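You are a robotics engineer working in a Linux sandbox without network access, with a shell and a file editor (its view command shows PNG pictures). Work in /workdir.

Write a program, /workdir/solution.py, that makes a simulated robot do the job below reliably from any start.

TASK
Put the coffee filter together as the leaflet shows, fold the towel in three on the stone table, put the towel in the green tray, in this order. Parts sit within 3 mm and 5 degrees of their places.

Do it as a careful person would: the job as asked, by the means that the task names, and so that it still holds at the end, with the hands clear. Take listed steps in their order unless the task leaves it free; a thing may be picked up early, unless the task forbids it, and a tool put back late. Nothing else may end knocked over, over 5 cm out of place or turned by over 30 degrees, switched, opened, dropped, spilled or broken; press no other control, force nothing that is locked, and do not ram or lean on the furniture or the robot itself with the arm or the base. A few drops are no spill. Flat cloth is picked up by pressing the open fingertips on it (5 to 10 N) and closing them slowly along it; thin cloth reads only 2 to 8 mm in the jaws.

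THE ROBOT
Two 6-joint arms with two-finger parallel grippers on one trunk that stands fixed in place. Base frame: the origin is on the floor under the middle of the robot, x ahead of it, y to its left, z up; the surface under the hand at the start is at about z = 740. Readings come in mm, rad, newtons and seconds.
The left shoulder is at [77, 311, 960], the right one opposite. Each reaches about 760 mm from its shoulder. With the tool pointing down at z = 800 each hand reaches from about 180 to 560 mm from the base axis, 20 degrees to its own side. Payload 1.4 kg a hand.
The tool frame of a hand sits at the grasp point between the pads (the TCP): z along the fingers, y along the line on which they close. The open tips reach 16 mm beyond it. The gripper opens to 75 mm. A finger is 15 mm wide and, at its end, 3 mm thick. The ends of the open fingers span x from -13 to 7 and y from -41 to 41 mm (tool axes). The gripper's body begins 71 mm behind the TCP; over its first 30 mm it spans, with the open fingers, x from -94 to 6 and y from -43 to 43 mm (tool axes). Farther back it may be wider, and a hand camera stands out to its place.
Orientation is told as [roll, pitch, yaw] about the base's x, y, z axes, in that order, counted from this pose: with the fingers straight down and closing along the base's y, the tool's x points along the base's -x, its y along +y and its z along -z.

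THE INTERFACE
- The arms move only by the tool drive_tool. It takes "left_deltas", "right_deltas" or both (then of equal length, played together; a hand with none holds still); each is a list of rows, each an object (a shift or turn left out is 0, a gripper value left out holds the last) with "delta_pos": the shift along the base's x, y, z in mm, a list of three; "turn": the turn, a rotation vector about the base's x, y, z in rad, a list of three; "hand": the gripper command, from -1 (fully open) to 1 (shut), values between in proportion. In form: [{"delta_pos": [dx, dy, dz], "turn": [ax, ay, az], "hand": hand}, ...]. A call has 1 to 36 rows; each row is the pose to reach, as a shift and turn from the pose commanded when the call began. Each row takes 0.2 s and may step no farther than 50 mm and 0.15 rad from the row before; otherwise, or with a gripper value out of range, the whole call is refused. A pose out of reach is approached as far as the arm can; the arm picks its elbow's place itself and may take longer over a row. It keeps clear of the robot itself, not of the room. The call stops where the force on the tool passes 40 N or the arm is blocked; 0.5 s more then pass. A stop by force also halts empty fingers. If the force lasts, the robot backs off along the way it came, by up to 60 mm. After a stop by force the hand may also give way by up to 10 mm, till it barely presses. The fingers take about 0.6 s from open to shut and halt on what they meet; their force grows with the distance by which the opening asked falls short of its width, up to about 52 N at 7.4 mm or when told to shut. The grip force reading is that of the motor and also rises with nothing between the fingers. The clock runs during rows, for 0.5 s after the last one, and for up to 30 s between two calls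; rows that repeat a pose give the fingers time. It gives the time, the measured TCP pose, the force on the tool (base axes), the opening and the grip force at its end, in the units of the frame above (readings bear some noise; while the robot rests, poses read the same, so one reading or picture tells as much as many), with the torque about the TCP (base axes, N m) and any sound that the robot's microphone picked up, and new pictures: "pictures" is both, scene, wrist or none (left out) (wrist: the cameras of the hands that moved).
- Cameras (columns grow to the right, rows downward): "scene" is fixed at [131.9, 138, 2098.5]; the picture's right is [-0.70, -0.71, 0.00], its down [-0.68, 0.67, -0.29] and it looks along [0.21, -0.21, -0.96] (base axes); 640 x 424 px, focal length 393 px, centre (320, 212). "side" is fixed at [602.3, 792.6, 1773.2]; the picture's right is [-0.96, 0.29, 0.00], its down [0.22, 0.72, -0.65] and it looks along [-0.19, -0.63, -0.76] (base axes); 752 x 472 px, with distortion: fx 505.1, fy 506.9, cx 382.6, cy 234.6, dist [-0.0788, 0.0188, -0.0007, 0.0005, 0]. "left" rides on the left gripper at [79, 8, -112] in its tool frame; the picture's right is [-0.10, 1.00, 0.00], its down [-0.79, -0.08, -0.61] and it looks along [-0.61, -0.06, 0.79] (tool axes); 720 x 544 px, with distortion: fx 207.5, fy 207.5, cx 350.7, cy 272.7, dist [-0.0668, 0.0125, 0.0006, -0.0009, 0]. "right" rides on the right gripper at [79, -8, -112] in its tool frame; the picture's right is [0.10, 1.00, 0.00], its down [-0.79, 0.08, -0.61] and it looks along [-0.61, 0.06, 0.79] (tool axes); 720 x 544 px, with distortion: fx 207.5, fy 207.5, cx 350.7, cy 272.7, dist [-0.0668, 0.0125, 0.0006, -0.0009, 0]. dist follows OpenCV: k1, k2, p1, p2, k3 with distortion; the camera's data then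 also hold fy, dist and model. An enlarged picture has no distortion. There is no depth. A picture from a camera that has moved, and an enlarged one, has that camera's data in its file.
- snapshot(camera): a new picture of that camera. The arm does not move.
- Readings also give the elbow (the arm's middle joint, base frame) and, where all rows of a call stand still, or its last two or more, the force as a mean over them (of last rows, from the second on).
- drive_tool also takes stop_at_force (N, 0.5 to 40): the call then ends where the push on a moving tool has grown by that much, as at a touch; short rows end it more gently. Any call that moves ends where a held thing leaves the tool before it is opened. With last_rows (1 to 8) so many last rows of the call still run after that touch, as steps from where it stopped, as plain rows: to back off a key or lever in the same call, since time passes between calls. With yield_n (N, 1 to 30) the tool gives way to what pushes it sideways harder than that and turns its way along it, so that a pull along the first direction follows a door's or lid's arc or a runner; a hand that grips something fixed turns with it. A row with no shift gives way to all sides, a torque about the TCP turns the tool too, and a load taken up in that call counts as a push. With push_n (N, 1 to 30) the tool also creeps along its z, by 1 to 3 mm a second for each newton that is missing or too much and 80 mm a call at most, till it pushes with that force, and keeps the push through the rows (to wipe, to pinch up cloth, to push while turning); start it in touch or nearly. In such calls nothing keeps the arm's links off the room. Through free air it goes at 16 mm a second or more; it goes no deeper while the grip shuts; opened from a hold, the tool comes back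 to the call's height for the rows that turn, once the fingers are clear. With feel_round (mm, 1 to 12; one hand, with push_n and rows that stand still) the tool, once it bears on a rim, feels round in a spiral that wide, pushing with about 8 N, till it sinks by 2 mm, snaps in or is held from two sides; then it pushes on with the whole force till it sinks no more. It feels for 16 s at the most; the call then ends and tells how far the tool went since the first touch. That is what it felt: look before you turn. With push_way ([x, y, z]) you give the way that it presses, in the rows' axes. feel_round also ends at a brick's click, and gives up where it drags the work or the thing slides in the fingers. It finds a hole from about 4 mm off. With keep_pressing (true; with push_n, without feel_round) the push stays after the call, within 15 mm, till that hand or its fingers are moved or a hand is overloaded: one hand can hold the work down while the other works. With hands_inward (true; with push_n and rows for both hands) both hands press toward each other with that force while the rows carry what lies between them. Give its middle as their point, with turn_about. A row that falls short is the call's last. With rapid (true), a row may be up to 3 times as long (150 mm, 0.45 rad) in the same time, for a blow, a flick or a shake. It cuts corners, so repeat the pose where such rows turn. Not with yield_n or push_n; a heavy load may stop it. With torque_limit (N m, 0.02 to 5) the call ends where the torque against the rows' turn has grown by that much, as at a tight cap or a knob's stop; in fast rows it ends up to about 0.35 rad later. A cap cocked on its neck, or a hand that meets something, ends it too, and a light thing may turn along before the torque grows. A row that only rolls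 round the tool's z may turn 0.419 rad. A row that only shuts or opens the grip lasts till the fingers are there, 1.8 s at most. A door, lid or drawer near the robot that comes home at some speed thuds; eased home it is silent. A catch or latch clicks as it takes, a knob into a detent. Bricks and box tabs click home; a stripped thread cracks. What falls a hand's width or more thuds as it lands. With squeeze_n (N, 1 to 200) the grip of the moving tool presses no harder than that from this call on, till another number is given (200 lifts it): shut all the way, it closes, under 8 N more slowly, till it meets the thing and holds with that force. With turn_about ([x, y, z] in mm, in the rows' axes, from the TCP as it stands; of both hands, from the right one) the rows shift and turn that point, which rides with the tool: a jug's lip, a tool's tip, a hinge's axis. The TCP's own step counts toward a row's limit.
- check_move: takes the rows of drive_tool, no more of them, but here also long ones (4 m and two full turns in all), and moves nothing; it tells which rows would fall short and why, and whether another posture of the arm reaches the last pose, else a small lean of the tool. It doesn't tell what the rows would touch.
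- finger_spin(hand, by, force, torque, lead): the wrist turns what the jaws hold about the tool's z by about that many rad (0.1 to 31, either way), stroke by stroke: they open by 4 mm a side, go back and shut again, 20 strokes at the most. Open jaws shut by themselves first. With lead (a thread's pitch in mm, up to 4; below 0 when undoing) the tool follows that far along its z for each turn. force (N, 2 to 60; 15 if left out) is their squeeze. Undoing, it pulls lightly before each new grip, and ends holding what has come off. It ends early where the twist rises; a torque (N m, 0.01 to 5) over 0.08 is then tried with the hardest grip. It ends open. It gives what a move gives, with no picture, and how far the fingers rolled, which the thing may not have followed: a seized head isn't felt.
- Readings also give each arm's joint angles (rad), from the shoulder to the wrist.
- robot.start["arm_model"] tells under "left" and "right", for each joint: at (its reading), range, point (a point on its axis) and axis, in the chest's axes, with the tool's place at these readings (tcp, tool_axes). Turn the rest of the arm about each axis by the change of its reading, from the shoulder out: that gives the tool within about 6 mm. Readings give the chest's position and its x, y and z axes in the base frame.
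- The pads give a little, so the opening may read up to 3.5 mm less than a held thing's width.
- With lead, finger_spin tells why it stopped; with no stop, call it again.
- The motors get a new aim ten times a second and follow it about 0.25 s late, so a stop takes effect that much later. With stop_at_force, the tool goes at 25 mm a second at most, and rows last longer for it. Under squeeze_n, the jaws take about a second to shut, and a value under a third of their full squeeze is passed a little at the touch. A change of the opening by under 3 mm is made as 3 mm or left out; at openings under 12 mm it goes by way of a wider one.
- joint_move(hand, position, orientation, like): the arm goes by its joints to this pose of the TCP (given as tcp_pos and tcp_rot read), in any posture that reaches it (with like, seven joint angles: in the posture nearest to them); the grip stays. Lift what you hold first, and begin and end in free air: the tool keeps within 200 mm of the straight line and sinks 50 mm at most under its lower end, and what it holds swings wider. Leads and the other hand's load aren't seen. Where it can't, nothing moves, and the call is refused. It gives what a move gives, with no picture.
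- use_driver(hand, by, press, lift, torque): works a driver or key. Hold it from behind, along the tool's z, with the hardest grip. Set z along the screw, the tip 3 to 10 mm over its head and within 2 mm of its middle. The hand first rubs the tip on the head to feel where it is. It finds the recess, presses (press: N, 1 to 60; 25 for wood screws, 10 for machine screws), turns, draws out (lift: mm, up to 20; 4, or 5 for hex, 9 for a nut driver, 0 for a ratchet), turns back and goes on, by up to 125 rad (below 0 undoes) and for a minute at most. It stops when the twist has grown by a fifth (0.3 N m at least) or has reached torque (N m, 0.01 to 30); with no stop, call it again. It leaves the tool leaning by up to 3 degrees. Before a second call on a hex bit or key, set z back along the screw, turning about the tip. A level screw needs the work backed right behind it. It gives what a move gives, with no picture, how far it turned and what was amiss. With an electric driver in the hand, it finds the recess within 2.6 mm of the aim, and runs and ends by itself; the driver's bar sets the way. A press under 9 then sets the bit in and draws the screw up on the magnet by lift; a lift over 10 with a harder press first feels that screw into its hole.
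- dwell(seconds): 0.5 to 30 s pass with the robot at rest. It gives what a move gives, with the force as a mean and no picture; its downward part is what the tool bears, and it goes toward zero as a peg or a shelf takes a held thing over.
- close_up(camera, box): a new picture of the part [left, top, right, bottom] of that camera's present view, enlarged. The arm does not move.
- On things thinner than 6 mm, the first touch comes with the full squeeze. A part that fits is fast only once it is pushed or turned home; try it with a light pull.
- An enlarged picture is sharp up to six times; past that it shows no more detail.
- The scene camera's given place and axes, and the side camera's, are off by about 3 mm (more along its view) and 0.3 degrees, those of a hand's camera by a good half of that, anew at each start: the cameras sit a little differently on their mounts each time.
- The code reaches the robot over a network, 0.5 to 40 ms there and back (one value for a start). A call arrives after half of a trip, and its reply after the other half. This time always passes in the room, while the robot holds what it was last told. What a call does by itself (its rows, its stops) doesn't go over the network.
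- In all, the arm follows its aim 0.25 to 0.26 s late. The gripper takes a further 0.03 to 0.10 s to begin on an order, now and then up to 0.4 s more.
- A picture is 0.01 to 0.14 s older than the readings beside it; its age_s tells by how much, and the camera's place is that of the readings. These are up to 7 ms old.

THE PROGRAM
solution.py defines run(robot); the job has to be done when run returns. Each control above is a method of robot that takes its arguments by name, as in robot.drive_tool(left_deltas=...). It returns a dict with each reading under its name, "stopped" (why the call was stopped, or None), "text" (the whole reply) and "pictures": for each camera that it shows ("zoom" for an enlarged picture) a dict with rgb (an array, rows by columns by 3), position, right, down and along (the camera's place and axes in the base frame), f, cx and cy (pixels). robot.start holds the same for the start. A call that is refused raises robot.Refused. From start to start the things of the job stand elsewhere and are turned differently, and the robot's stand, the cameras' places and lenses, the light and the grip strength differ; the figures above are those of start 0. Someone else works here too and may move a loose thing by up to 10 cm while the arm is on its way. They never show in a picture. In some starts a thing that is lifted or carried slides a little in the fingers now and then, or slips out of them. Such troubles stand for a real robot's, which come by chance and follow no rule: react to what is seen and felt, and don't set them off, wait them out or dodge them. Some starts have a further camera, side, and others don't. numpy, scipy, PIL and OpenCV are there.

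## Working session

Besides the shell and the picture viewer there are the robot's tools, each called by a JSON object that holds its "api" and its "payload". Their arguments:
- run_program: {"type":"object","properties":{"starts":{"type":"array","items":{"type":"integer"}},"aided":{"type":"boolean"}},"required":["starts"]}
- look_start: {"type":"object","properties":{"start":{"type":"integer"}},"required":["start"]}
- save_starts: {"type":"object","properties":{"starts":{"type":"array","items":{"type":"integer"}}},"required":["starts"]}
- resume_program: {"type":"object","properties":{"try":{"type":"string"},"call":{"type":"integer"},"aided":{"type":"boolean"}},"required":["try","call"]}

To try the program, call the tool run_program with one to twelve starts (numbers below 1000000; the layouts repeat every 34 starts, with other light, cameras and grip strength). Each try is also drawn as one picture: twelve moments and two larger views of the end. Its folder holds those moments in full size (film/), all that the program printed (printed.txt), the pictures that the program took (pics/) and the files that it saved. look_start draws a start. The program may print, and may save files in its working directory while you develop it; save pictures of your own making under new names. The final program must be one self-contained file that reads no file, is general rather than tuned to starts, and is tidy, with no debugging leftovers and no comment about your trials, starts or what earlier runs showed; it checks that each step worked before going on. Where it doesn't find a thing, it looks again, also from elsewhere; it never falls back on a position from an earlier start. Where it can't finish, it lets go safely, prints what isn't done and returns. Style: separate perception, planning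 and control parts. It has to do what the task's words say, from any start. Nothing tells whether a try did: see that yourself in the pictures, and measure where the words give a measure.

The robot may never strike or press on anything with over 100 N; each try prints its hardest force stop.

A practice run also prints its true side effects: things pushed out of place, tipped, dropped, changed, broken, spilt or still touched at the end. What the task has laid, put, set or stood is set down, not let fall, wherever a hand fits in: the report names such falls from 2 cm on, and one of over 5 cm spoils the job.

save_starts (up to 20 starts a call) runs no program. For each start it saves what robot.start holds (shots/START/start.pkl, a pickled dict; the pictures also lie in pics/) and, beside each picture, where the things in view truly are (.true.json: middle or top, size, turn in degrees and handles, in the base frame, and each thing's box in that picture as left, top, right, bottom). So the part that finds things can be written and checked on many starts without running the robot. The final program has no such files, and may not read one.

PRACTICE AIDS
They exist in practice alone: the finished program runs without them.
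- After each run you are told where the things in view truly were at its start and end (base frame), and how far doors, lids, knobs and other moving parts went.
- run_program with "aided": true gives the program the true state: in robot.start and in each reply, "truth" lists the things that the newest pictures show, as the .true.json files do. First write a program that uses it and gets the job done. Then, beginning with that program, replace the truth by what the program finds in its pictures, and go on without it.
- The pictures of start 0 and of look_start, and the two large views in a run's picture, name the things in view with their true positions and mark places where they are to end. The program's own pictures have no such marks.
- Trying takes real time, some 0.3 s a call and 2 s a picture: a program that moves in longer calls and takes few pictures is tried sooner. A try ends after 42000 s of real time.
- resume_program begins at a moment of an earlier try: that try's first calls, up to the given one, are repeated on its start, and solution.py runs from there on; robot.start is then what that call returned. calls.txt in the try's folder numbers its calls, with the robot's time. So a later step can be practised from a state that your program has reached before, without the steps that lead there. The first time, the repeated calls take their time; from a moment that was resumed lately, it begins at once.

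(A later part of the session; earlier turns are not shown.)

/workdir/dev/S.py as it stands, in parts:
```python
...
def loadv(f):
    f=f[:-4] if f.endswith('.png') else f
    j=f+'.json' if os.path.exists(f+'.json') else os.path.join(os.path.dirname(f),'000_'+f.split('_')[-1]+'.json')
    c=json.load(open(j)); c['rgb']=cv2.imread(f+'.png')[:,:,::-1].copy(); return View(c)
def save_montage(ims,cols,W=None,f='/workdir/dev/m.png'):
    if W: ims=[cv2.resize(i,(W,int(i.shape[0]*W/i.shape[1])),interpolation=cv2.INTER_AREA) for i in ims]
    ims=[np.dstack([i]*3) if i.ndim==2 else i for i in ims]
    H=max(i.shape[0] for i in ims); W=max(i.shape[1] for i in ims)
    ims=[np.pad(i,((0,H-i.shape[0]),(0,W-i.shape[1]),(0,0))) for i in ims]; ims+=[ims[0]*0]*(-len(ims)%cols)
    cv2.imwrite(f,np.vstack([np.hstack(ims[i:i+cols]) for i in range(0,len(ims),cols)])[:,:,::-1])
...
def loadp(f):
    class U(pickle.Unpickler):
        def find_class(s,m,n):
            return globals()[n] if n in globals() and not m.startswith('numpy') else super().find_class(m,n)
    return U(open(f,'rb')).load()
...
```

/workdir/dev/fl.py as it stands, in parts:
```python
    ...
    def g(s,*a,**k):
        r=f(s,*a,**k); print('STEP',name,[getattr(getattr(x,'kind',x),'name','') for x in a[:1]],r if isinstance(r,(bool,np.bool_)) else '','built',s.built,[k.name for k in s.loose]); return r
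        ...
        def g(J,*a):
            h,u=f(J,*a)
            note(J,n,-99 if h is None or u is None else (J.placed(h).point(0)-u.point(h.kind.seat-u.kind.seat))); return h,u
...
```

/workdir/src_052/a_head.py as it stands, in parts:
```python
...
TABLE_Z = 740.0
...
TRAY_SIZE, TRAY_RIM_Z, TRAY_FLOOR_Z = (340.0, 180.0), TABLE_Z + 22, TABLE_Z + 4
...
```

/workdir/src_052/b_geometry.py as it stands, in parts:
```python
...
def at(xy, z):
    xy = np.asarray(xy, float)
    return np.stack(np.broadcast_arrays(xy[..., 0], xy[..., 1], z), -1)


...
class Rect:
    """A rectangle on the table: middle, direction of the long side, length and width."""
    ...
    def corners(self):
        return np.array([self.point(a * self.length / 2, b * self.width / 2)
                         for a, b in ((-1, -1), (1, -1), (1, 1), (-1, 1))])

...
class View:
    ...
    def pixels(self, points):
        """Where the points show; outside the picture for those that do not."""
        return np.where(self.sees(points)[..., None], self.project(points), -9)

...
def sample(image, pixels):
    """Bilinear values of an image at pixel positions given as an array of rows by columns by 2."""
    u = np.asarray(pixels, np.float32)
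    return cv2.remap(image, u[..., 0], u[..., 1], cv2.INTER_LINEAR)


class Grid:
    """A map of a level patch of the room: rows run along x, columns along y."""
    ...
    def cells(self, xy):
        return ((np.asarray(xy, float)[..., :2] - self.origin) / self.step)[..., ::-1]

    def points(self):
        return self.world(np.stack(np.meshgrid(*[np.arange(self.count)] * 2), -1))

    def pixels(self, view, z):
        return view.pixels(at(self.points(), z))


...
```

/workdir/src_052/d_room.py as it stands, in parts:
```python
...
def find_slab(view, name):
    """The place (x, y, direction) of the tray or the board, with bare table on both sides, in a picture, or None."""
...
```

```bash
cd /workdir/dev; cat > t66.py <<'EOF'
from S import *
ims=[]
for n,k in ((1188,'1238'),(1204,'1251'),(1288,'1338'),(1430,'1480')):
    v,t,slabs,to,origin,count,col,lane,tag,hid=loadp(f'../runs/052_start40/look_{n}.pkl')
    v=loadv(f'../runs/052_start40/pics/{k}_scene.png'); g=Grid((420,-80),380,1.5); p=at(g.points(),TABLE_Z+10)
    im=np.dstack([sample(v.rgb[...,c].astype(np.float32),v.pixels(p)) for c in range(3)]); im=np.clip(im*1.4,0,255).astype(np.uint8).copy()
    f=find_slab(v,'tray'); print(n,slabs['tray'],f)
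    for pl,c in((slabs['tray'],(255,0,255)),(f,(255,255,0))):
        if pl is not None: cv2.polylines(im,[g.cells(Rect(pl[:2],pl[2],*TRAY_SIZE).corners()).astype(np.int32)],True,c,1)
    ims.append(im)
save_montage(ims,4,390)
EOF
python3 t66.py
```

```text
1188 [ 470.58 -286.15    0.18] [ 478.53 -293.72    0.17]
1204 [540.21 -13.55  -1.3 ] None
1288 [540.11 -12.66  -1.31] None
1430 [ 470.58 -286.15    0.18] None
```

View /workdir/dev/m.png

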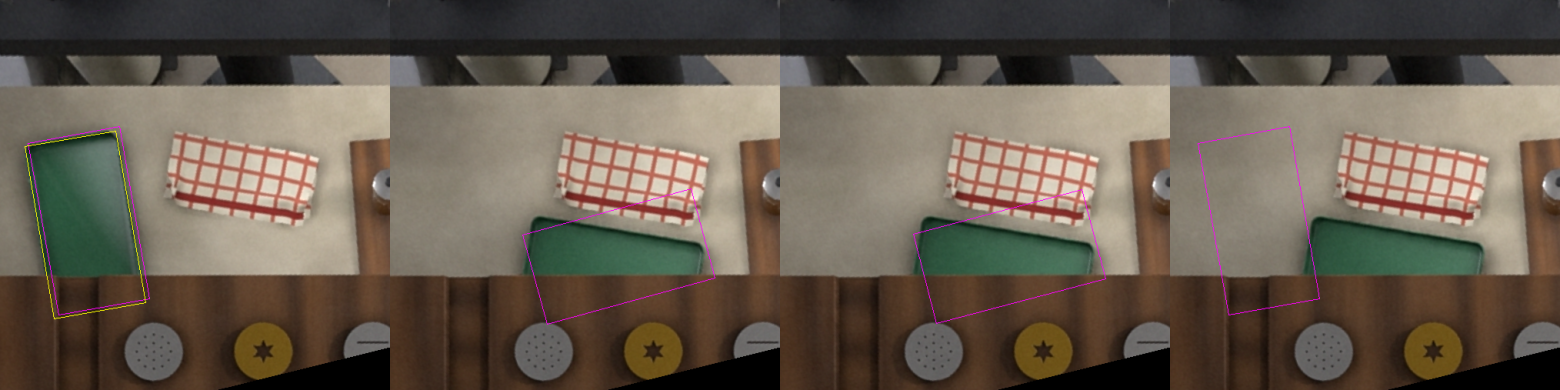

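```bash
cd /workdir; wc -l src/*.py; cat src/h_job.py; cat src/m_towel_job.py
```

```text
    23 src/a_head.py
   282 src/b_geometry.py
   167 src/d_room.py
   168 src/dd_parts.py
   264 src/e_towel.py
   145 src/f_plan.py
   174 src/fa_plan_filter.py
   290 src/fb_plan_towel.py
    59 src/fc_plan_tray.py
   286 src/g_control.py
   120 src/h_job.py
   121 src/k_cloth.py
   436 src/l_filter_job.py
   293 src/m_towel_job.py
    22 src/n_run.py
  2850 total


# ======================================================================== the job: common steps

SAFE_Z = TRAVEL_Z + FINGERTIP[2]


class Bench:
    """The rig and what is known of the table."""

    def __init__(self, rig):
        self.rig = rig
        self.table, self.slabs, self.posts, self.table_colours = None, {}, [], {}

    @property
    def room(self):
        return Room(self.table, self.slab("tray"), self.slab("board"), self.posts)

    def slab(self, name):
        return Rect(self.slabs[name][:2], self.slabs[name][2], *SLABS[name][0])

    def find_again(self, view):
        """Follow the tray and the board to where a scene picture shows them; tells whether one has moved."""
        moved = False
        for name in SLABS:
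            place = find_slab(view, name)
            if place is not None and self.slab(name).distance(Rect(place[:2], place[2], *SLABS[name][0]).corners()).max() > 5:
                self.slabs[name], moved = place, True
        return moved

    def rest_pose(self, side):
        arm = self.rig.arms[side]
        return at(arm.kinematics.base + [115, 30 * arm.sign], 1030), attitude(0.0, -0.35, 0.0)

    def way_up(self, side):
        """A pose straight above the hand, clear of all that stands on the table."""
        arm = self.rig.arms[side]
        position, axes = arm.aim
        if position[2] >= SAFE_Z:
            return position, axes
        return np.array([max(position[0], 270.0), position[1], SAFE_Z]), axes

    def park(self, sides=SIDES):
        """Draw the hands back over the platform, out of the scene camera's view of the table."""
        for _ in range(4):
            away = [side for side in sides if norm(self.rig.arms[side].aim[0] - self.rest_pose(side)[0]) > 20]
            if not away or self.rig.move_all({side: [self.way_up(side), self.rest_pose(side)] for side in away}, 46.0):
                return
            self.part_hands()

    def part_hands(self):
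        """Move the hands apart, each as far as it has room, when they are in each other's way."""
        apart = unit((self.rig.arms["left"].pose[0] - self.rig.arms["right"].pose[0]) * [1, 1, 0])
        for side, arm in self.rig.arms.items():
            position, axes = arm.pose
            way = 30 * arm.sign * apart + 8 * UP
            if self.table is None or self.room.ball_space(arm, arm_balls(arm, position + way, axes)) > 5:
                self.rig.shift(side, way)

    def survey_poses(self, side):
        """Varied hand poses from which the camera sees the tray and the board."""
        arm = self.rig.arms[side]
        middle = np.mean([place[:2] for place in self.slabs.values()], axis=0)
        bearing = np.clip(arm.kinematics.bearing(middle), -0.85, 0.85)
        poses = []
        for swing, reach, z, tilt, turn in ((0.0, 290, 960, 0.05, 0.35), (-0.45, 330, 885, 0.0, -0.3),
                                            (-0.4, 420, 900, 0.0, 0.6), (-0.15, 510, 930, 0.4, 0.9),
                                            (0.1, 490, 940, 0.35, -0.1), (0.15, 400, 885, -0.1, -0.4),
                                            (0.1, 340, 900, 0.0, 0.8)):
            direction = bearing - arm.sign * swing
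            position = at(arm.kinematics.base + reach * heading(direction), z)
            position[0] = max(position[0], 280.0)
            yaw = direction + arm.sign * turn
            tilt = max(tilt, arm.least_tilt(position, yaw, margin=0.15))
            if tilt < 1.0:
                poses.append((position, attitude(0.0, -tilt, yaw)))
        return poses

    def find_slabs(self, scene):
        """Where the tray and the board roughly are: in a scene picture, or else as the hands see them."""
        self.slabs = {name: find_slab(scene, name) for name in SLABS}
        for side, arm in self.rig.arms.items():
            lost = [name for name in SLABS if self.slabs[name] is None]
            if lost:
                self.rig.move(side, at(arm.kinematics.base + [300, 0], 1080), attitude(0.0, -0.4, 0.0), step=46.0)
                view = self.rig.picture(side)
                self.slabs.update({name: find_slab(view, name) for name in lost})
                self.park([side])
        if any(place is None for place in self.slabs.values()):
            raise Failure("the tray or the board is not to be seen")

    def hand_shots(self, side):
        """Pictures from a hand's camera, each with the side, the joint readings and the friction's lean."""
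        arm, shots = self.rig.arms[side], []
        for pose in self.survey_poses(side):
            self.rig.move(side, *pose, step=46.0)
            shots.append((self.rig.raw_picture(side), side, arm.joints, arm.lean))
        self.table_colours[side] = np.median([table_colour(shot[0]) for shot in shots], axis=0)
        self.park([side])
        return shots

    def calibrate(self):
        """Find the tray and the board, and with them the errors of the arms and the scene camera."""
        rig = self.rig
        self.park()
        for _ in range(3):
            scene = rig.raw_picture("scene")
            self.table_colours["scene"] = table_colour(scene)
            self.find_slabs(scene)
            errors, rig.scene_error, self.slabs, misfit = calibrate(
                {side: arm.kinematics for side, arm in rig.arms.items()}, [scene],
                self.hand_shots("left") + self.hand_shots("right"), self.slabs)
            if all(len(gaps) > 30 and np.median(gaps) < 1.5 for gaps in misfit.values()):
                break
        else:
            raise Failure("the cameras do not agree on where things are")
        for side, arm in rig.arms.items():
            arm.errors = errors[side]
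            arm.aim = arm.pose
        self.table = table_frame(self.slab("tray"), self.slab("board"))


# ======================================================================== the job: the towel

class TowelJob:
    """Open the towel, fold it in three and lay it in the tray.

    The towel is opened by going from hold to hold. Hung from one hand, its lowest point is a corner;
    laid from two corners, it shows the others; laid from the corners of a short edge, it lies flat.
    """

    PATIENCE = 4500.0

    def __init__(self, bench):
        self.bench, self.rig = bench, bench.rig
        self.hands = ClothHands(bench)
        self.planner = TowelPlanner(bench.room, self.rig)
        self.span, self.ages = NARROW, dict.fromkeys(SIDES, 0)
        self.by_hem, self.folded, self.refusals = False, False, 0
        self.errand, self.tray_steps, self.deeper = None, 0, 0.0

    def run(self):
        troubles = 0
        while self.rig.time < self.PATIENCE:
            self.hands.open_empty()
            held = self.hands.holding()
            try:
                if (self.from_table, self.from_one_hand, self.from_both_hands)[len(held)]():
                    return
            except Failure:
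                self.put_down()
                troubles += 1
                if troubles > 12:
                    raise
        self.put_down()
        raise Failure("the towel does not come to lie right")

    # ---- looking

    def off_limits(self, xy):
        room = self.bench.room
        return (room.table.distance(xy) > 40) | (room.board.distance(xy) < 4)

    def look(self, camera, middle, half):
        """The cloth round a place, in an enlarged picture."""
        view = self.rig.close_up(camera, at(middle + half * heading(np.arange(16) * np.pi / 8), TABLE_Z))
        arms = [arm for side, arm in self.rig.arms.items() if side != camera]
        return Cloth(view, middle, half, self.bench.table_colours[camera], self.off_limits,
                     lambda xy: behind_arms(arms, view.position, xy))

    def overviews(self):
        """Pictures of the table: from the scene camera with the hands parked, then from each hand."""
        self.bench.park()
        view = self.rig.picture("scene")
        if self.bench.find_again(view) and not self.errand:
            self.planner = TowelPlanner(self.bench.room, self.rig)
        self.planner.room = self.bench.room
        yield "scene", view
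        for side in SIDES:
            self.go(self.planner.lookouts(side, self.planner.lane.point(-THIRD, 0)), 45.0, best_tilt=0.35)
            yield side, self.rig.picture(side)
            self.bench.park([side])

    def survey(self):
        """The whole towel, wherever it lies."""
        for camera, view in self.overviews():
            place = find_towel(view, self.bench.table.middle, self.bench.table_colours[camera], self.off_limits)
            cloth = place and self.look(camera, place[0], max(place[1], 110) + 65)
            if cloth and cloth.tips:
                return self.look_again(cloth) if camera == "scene" and not cloth.is_whole() else cloth
        raise Failure("the towel is not to be seen")

    def look_again(self, cloth):
        """A fuller view of a towel that an arm or a shelf hides in part from the scene camera."""
        side, middle = min(SIDES, key=lambda side: norm(self.hands.tip(side)[:2] - cloth.middle)), cloth.middle
        self.go(self.planner.asides(side), best_tilt=0.35)
        views = [cloth, self.look("scene", middle, 260.0)]
        if self.folded and not views[-1].is_whole():
            self.go(self.planner.lookouts(side, middle), 45.0, openings={side: FULL_OPENING}, best_tilt=0.35)
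            views.append(self.look(side, middle, 230.0))
        self.bench.park()
        return max(views[::-1], key=lambda view: view.area * bool(view.tips))

    def accepts(self, flaw):
        """Whether a flaw of so many mm will do. Each refusal makes the next verdict a little milder."""
        good = flaw < 14 + 6 * self.refusals
        self.refusals += not good
        return good

    def is_neat(self, cloth):
        """Whether the folded towel will do. A fresh fold must leave a margin for its way into the tray."""
        flaw = cloth.fold_flaw()
        return flaw < 32 and (self.tray_steps > 0 or self.accepts(flaw - 6))

    # ---- handling

    def go(self, choices, step=40.0, **options):
        """Follow the first of these ways that is clear."""
        self.hands.carry(self.planner.first_fit(choices, step), step, **options)

    def take(self, pinches):
        """Pinch, trying a hand that misses once more; lets go of all if one stays empty."""
        held = self.hands.pinch(pinches)
        missed = {side: pinch.deeper() for side, pinch in pinches.items() if side not in held}
        if missed:
            self.hands.let_go(missed)
            held += self.hands.pinch(missed)
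        for side, pinch in pinches.items():
            self.ages[side] = 0
            if side not in held:
                self.planner.missed.append(pinch.edge.point)
        if len(held) < len(pinches):
            self.hands.let_go(pinches)
        self.span, self.by_hem = NARROW, False
        return len(held) == len(pinches)

    def both_hold(self):
        return len(self.hands.holding()) == 2

    def put_down(self):
        """Lower what the hands still hold to the table and let go."""
        sides = self.hands.holding()
        if sides:
            middle = np.mean([self.hands.tip(side)[:2] for side in sides], axis=0)
            ways = ({side: [self.hands.stance(side) * [1, 1, 0, 1, 1]
                            + stance(share * (self.planner.lane.point(-130, 0) - middle), TABLE_Z + height, 0)]
                     for side in sides} for height in (25, 70, 140) for share in (1.0, 0.6, 0.3, 0.0))
            way = next((way for way in ways if self.planner.fits(way, 40.0)), None)
            if way:
                self.hands.carry(way)
            self.hands.let_go(sides)

    def lift(self):
        """Lift the towel with both hands till it hangs; tells whether both still hold it."""
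        stances = {side: self.hands.stance(side) for side in SIDES}
        self.go(self.planner.gathers(stances, TABLE_Z + hang_depth(self.span) + 25, max(self.span - 20, NARROW)))
        return self.both_hold()

    def stretch(self, step, most):
        """Draw the hanging towel taut; tells whether both hands still hold it."""
        planner, hands = self.planner, self.hands
        along, aside = planner.lane.local(hands.tip("left") / 2 + hands.tip("right") / 2)
        for span in np.arange(self.span, most, step):
            way = planner.abreast([(along, aside, TABLE_Z + hang_depth(self.span) + 25, span)])
            if not self.both_hold() or not planner.fits(way):
                break
            hands.carry(way)
            if hands.tension() > 3.2:
                break
        self.span = max(hands.span() - 5, NARROW)
        return self.both_hold()

    def lay(self):
        spans = np.arange(self.span - 18 * (self.span > SHORT_SPAN), NARROW - 1, -50)[:3]
        self.go(itertools.chain(*map(self.planner.lays, spans)))
        self.ages = {side: 0 if self.span > TOWEL_LENGTH + 10 else age + 1 for side, age in self.ages.items()}
        return self.both_hold()

    def turn_back(self):
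        """Turn the end that hangs from the hands back on to the towel and let go."""
        lane, hands = self.planner.lane, self.hands
        end = -THIRD - Pinch.INSET - 12
        hands.carry({side: [stance(lane.point(along, lane.local(hands.tip(side))[1]), TABLE_Z + height, lane.angle)
                            for along, height in ((end - 65, 85), (end - 35, 42), (end, 12))] for side in SIDES}, 30.0)
        hands.smooth_out()

    def fold(self):
        """Lay the towel away from the robot and, if its near edge lies well, fold it; tells whether it has."""
        planner, hands = self.planner, self.hands
        self.go(planner.forward_lays(self.span), best_tilt=0.5)
        hem = self.both_hold() and planner.hem(self.look("scene", planner.lane.point(-130, 0), 240.0), -1)
        if hem and self.accepts(hem.flaw):
            hands.carry(planner.zigzag(hem, self.span), (40.0, 25.0, 25.0, 25.0, 20.0), best_tilt=0.5)
            self.folded, self.tray_steps, self.deeper = self.both_hold(), 0, 0.0
            hands.smooth_out()
        return self.folded

    # ---- the next step, by how the towel is held

    def from_table(self):
        """Go on with the towel as it lies; tells whether the job is done."""
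        cloth, planner = self.survey(), self.planner
        in_tray = planner.room.tray.distance(cloth.points).max() < 4
        self.folded = self.folded and (in_tray or self.tray_steps < 7 and self.is_neat(cloth))
        if self.folded and not in_tray:
            return self.into_tray(cloth)
        if self.errand and not lies_at(planner.room.tray, self.errand.home, 15):
            if not self.slide_tray(self.errand.home):
                raise Failure("the hand has no room to slide the tray back")
            return False
        self.folded = self.folded and self.is_neat(cloth)
        if self.folded:
            return True
        if self.errand:
            self.errand, self.planner = None, TowelPlanner(self.bench.room, self.rig)
        hem = planner.hem(cloth, 1)
        pinches = planner.side_pinches(hem.corners, hem.frame.angle) if hem else {}
        if len(pinches) == 2:
            if self.take(pinches):
                self.span, self.by_hem = max(self.hands.span() - 4, NARROW), self.accepts(hem.flaw)
        elif self.take(pinches or dict([planner.first_pinch(cloth)])) and pinches:
            self.go([planner.hem_pull(*pinches.popitem())], 20.0)
            self.hands.let_go(self.hands.holding())
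        return False

    def from_one_hand(self):
        """Let the towel hang, lay its lower end out and take that with the other hand."""
        planner, hands = self.planner, self.hands
        side, = hands.holding()
        other = OTHER[side]
        self.bench.park([other])
        first, last = planner.tail_line(side)
        hands.carry({side: [hands.raised(side, TABLE_Z + 160)] + planner.through(side, [(first, CORNER_HANG_Z)])[side]})
        if not hands.holding([side]):
            return
        self.rig.stand({other: [0.0]})
        view = self.rig.close_up(other, around(hands.tip(side) - [0, 0, 300], 190))
        length = float(np.clip(hang_length(view, hands.tip(side), self.bench.table_colours[other]) - 20, 200, 430))
        keep = length > 340
        hands.carry(planner.through(side, [(first, TABLE_Z + length + 25),
                                           (first + 0.3 * (last - first), TABLE_Z + length - 35),
                                           (last, TABLE_Z + max(length - 235, 30))] + [(last, TABLE_Z + 30)] * (not keep)))
        if not keep:
            hands.let_go([side])
            self.bench.park([side])
        spot = first + 0.25 * (last - first)
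        self.go(planner.lookouts(other, spot), 45.0, openings={other: FULL_OPENING}, best_tilt=0.35)
        cloth = self.look(other, spot, 180.0)
        pinch = cloth.tips and planner.pinch_at(other, cloth.tip(unit(first - last)), hands.stance(side) if keep else None)
        if pinch:
            self.take({other: pinch})
            self.span = length - 60 if keep else NARROW
        elif keep:
            self.bench.park([other])
            hands.carry(planner.through(side, [(last, TABLE_Z + 30)]))
            hands.let_go([side])

    def from_both_hands(self):
        """Fold the towel if it hangs by a whole hem. Otherwise lay it out, for a better hold."""
        by_hem, self.by_hem = self.by_hem, False
        if not self.lift() or not (self.stretch(14.0, TOWEL_WIDTH) if by_hem else self.stretch(24.0, 460.0)):
            return
        if by_hem and (self.fold() or not self.both_hold() or not self.lift()):
            return
        if self.lay():
            cloth = self.look("scene", self.planner.lane.point(-90, 0), 260.0)
            if self.span < SHORT_SPAN and self.planner.hem(cloth, 1):
                self.turn_back()
            elif self.span < SHORT_SPAN and not by_hem and cloth.breadth_toward(self.planner.lane.along) > 240:
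                self.by_hem = True
            else:
                self.change_hold(cloth)

    def change_hold(self, cloth):
        """Let go with one hand and take a corner that lies free with it."""
        planner, hands = self.planner, self.hands
        self.go(planner.leans({side: hands.stance(side) for side in SIDES}))
        side, pinch = (planner.next_pinch(cloth, {side: hands.stance(side) for side in SIDES}, self.ages)
                       or (max(SIDES, key=self.ages.get), None))
        hands.let_go([side])
        corner = pinch and self.look(side, pinch.edge.point, 170.0).corner_near(pinch.edge.point)
        pinch = corner and planner.pinch_at(side, corner, hands.stance(OTHER[side]))
        if pinch:
            self.take({side: pinch})

    def slide_tray(self, goal):
        """Slide the tray to a place; tells whether there is a way to it."""
        way = self.errand.way(self.planner, goal)
        if way:
            self.hands.slide(way)
            self.bench.slabs["tray"] = np.r_[goal.middle, goal.angle]
        return way is not None

    def into_tray(self, cloth):
        """Bring the tray up behind the folded towel or, once it is there, draw the towel in."""
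        planner, hands = self.planner, self.hands
        tray, packet = planner.room.tray, planner.packet(cloth)
        self.errand, self.tray_steps = self.errand or TrayErrand(tray, packet), self.tray_steps + 1
        dock = self.errand.dock(packet, planner.room)
        if not lies_at(tray, dock, 22) and tray.distance(packet.middle) > 0:
            self.folded = planner.room.tray_space(dock.outline()).min() > 0 and self.slide_tray(dock)
            return
        pinches, ways = planner.draw_in(packet, planner.grip_inset(cloth, packet) + self.deeper)
        if len(pinches) < 2:
            self.folded = False
        elif self.take(pinches):
            hands.carry({side: way[:1] for side, way in ways.items()}, 12.0)
            if hands.hold_layers() or self.deeper > 20:
                hands.carry({side: way[1:] for side, way in ways.items()}, 20.0)
            else:
                hands.carry({side: [at_height(way[0], TABLE_Z + 14)] for side, way in ways.items()}, 12.0)
                self.deeper += 12
            hands.smooth_out(TRAY_FLOOR_Z + 2)
```

```bash
cd /workdir; cat src/d_room.py
```

```text
# ======================================================================== perception: the room

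def soft(x):
    """0 below -0.5, 1 above 0.5 and a ramp between."""
    return np.clip(x + 0.5, 0, 1)


def disc(radius):
    return cv2.getStructuringElement(cv2.MORPH_ELLIPSE, (2 * int(radius) + 1,) * 2)


def mean_under(image, mask):
    """For each pixel, the mean of an image under a mask centred on it."""
    return cv2.filter2D(image, -1, (mask / mask.sum()).astype(np.float32), borderType=cv2.BORDER_CONSTANT)


def blobs(mask):
    """The connected parts of a mask, the largest first."""
    count, labels, stats, _ = cv2.connectedComponentsWithStats(mask.astype(np.uint8))
    return [labels == i for i in sorted(range(1, count), key=lambda i: -stats[i, cv2.CC_STAT_AREA])[:12]]


def table_colour(view):
    """The colour of the bare table in a picture: that of the brighter half of the work area."""
    grid = Grid((430, -100), 260, 12)
    pixels = grid.pixels(view, TABLE_Z)
    colours = sample(cv2.GaussianBlur(view.rgb, (0, 0), 1.5), pixels)[pixels[..., 0] >= 0].astype(float) + 1
    if len(colours) < 20:
        colours = view.rgb[::8, ::8].reshape(-1, 3).astype(float) + 1
    return np.median(colours[colours[:, 1] >= np.median(colours[:, 1])], axis=0)


class Colours:
    """What each pixel looks like, judged against the table's colour."""

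    def __init__(self, view, table=None, blur=0.8):
        table = table_colour(view) if table is None else table
        self.relative = cv2.GaussianBlur(view.rgb.astype(np.float32), (0, 0), blur) / table.astype(np.float32)
        log = np.log(self.relative + 0.03)
        self.red, self.blue, self.light = log[..., 0] - log[..., 1], log[..., 2] - log[..., 1], log[..., 1]
        self.table = (soft((0.10 - abs(self.red)) / 0.08) * soft((0.13 - abs(self.blue)) / 0.08)
                      * soft((self.light + 0.8) / 0.3))
        self.tray = soft((-self.red - 0.25) / 0.4)
        self.board = soft((self.red - 0.12) / 0.16) * soft((-self.light - 0.15) / 0.3)


SLABS = {"tray": (TRAY_SIZE, TRAY_RIM_Z, 25.0), "board": (BOARD_SIZE, BOARD_Z, 8.0)}


def slab_outline(name, place, eye):
    """Points on the straight edges that bound the tray or the board as seen from eye.

    Gives them in the slab's own frame, with the edges' outward normals.
    """
    (length, width), top, corner = SLABS[name]
    eye = Rect(place[:2], place[2], length, width).local(eye)
    points, normals = [], []
    for normal, reach, span in (((1, 0), length, width), ((-1, 0), length, width),
                                ((0, 1), width, length), ((0, -1), width, length)):
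        normal = np.array(normal, float)
        z = TABLE_Z + 0.5 if eye @ normal > reach / 2 else top - 0.5
        for s in np.arange(corner - span / 2, span / 2 - corner, 8.0):
            points.append(at(normal * reach / 2 + left_of(normal) * s, z))
            normals.append(at(normal, 0))
    return np.array(points), np.array(normals)


def placed(points, place):
    return points @ rotation([0, 0, place[2]]).T + at(place, 0)


def match_outline(view, colours, name, place, search):
    """Where a slab's edges show near their expected places: own points, pixels, pixel normals."""
    own, normals = slab_outline(name, place, view.position)
    points = placed(own, place)
    seen = view.sees(points, 6) & (abs(np.linalg.norm(view.project(points) - view.centre, axis=1))
                                   < 1.7 * view.focal[0])
    own, normals, points = own[seen], normals[seen], points[seen]
    if not len(own):
        return own, np.zeros((0, 2)), np.zeros((0, 2))
    pixels = view.project(points)
    along = view.project(placed(own + np.cross(UP, normals), place)) - pixels
    across = np.c_[-along[:, 1], along[:, 0]] / np.linalg.norm(along, axis=1, keepdims=True)
    across *= np.sign(np.sum((view.project(placed(own + normals, place)) - pixels) * across, 1))[:, None]
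    span, offsets = 10, np.arange(-search - 5, search + 5.1, 0.5)
    lines = pixels[:, None] + across[:, None] * offsets[None, :, None]
    slab = np.cumsum(sample(getattr(colours, name), lines), 1) / span
    table = np.cumsum(sample(colours.table, lines), 1) / span
    score = ((2 * slab[:, span:-span] - slab[:, :-2 * span] - slab[:, 2 * span:])
             * (table[:, 2 * span:] - table[:, span:-span] > 0.25))
    good, best = score.max(1) > 0.4, score.argmax(1) + span
    tint = sample(colours.relative[..., 0] - colours.relative[..., 1], lines) * (1 if name == "board" else -1)
    near = best[:, None] + np.arange(-5, 6)
    drop = np.maximum(-np.take_along_axis(np.diff(tint, axis=1), near, 1), 0) ** 2 + 1e-9
    shift = np.sum(drop * (offsets[near] + 0.25), 1) / drop.sum(1)
    return own[good], (pixels + across * shift[:, None])[good], across[good]


def outline_error(view, place, match):
    own, pixels, across = match
    return np.sum((view.project(placed(own, place)) - pixels) * across, 1)


def find_slab(view, name):
    """The place (x, y, direction) of the tray or the board, with bare table on both sides, in a picture, or None."""
    (length, width), top, _ = SLABS[name]
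    colours, grid = Colours(view), Grid((430, -100), 560, 5)
    pixels = grid.pixels(view, top)
    slab, table = sample(getattr(colours, name), pixels), sample(colours.table, pixels)
    reach = int(length / 2 + 50) // grid.step
    local = np.stack(np.meshgrid(*[np.arange(-reach, reach + 1)] * 2), -1)[..., ::-1] * grid.step
    best, place = 0.0, None
    for angle in np.radians(np.arange(-90, 90, 4)):
        distance = Rect((0, 0), angle, length, width).distance(local)
        left = local @ left_of(heading(angle)) > 0
        score = mean_under(slab - 0.5 * table, distance < 0) + np.minimum(
            *(mean_under(0.5 * table - slab, (abs(distance - 17) < 13) & half) for half in (left, ~left)))
        _, value, _, cell = cv2.minMaxLoc(score)
        if value > best:
            best, place = value, np.r_[grid.world(cell), angle]
    if best < 0.45:
        return None
    for search in (8, 4, 3):
        match = match_outline(view, colours, name, place, search)
        if len(match[0]) < 20:
            return None
        place = fit(lambda x: outline_error(view, x, match), place, place, [10, 10, 0.1], 1.0)
    return place


def calibrate(kinematics, scene_views, hand_shots, places):
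    """Both arms' errors and the scene camera's error, from views of the tray and the board.

    hand_shots are (view, side, joint readings, lean); places are the slabs' rough places.
    Also gives the slabs' places and the misfit of each camera's edge points.
    """
    names = list(places)
    cameras = ["scene"] * len(scene_views) + [side for _, side, _, _ in hand_shots]
    colours = [Colours(view) for view in scene_views + [shot[0] for shot in hand_shots]]
    mean = np.r_[ArmErrors.MEAN, ArmErrors.MEAN, np.zeros(9), np.concatenate([places[name] for name in names])]
    spread = np.r_[ArmErrors.SPREAD, ArmErrors.SPREAD, 3, 3, 5, [0.005] * 3, [0.5] * 3, [30, 30, 0.1] * len(names)]

    def unpack(x):
        arms = {side: ArmErrors(kinematics[side], x[8 * i:8 * i + 8]) for i, side in enumerate(SIDES)}
        views = ([correct_scene(view, x[16:22]) for view in scene_views]
                 + [arms[side].correct(view, q, lean) for view, side, q, lean in hand_shots])
        return arms, views, dict(zip(names, x[25:].reshape(-1, 3)))

    def errors(x):
        _, views, slabs = unpack(x)
        edge_bias = dict(zip(SIDES + ("scene",), x[22:25]))
        return [np.concatenate([outline_error(view, slabs[name], match[name]) for name in names]) - edge_bias[camera]
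                for view, match, camera in zip(views, matches, cameras)]

    x = mean
    for search, scale in ((40, 16.0), (25, 8.0), (12, 4.0), (6, 2.5), (4, 2.0)):
        _, views, slabs = unpack(x)
        matches = [{name: match_outline(view, tint, name, slabs[name], 5 if camera == "scene" else search)
                    for name in names} for view, tint, camera in zip(views, colours, cameras)]
        weights = [3.0 if camera == "scene" else 1.0 for camera in cameras]
        x = fit(lambda x: np.concatenate([w * e for w, e in zip(weights, errors(x))]), x, mean, spread / 2, scale, 3)
    misfit = {camera: np.abs(np.concatenate([e for e, c in zip(errors(x), cameras) if c == camera]))
              for camera in set(cameras)}
    arms, _, slabs = unpack(x)
    return arms, x[16:22], slabs, misfit
```

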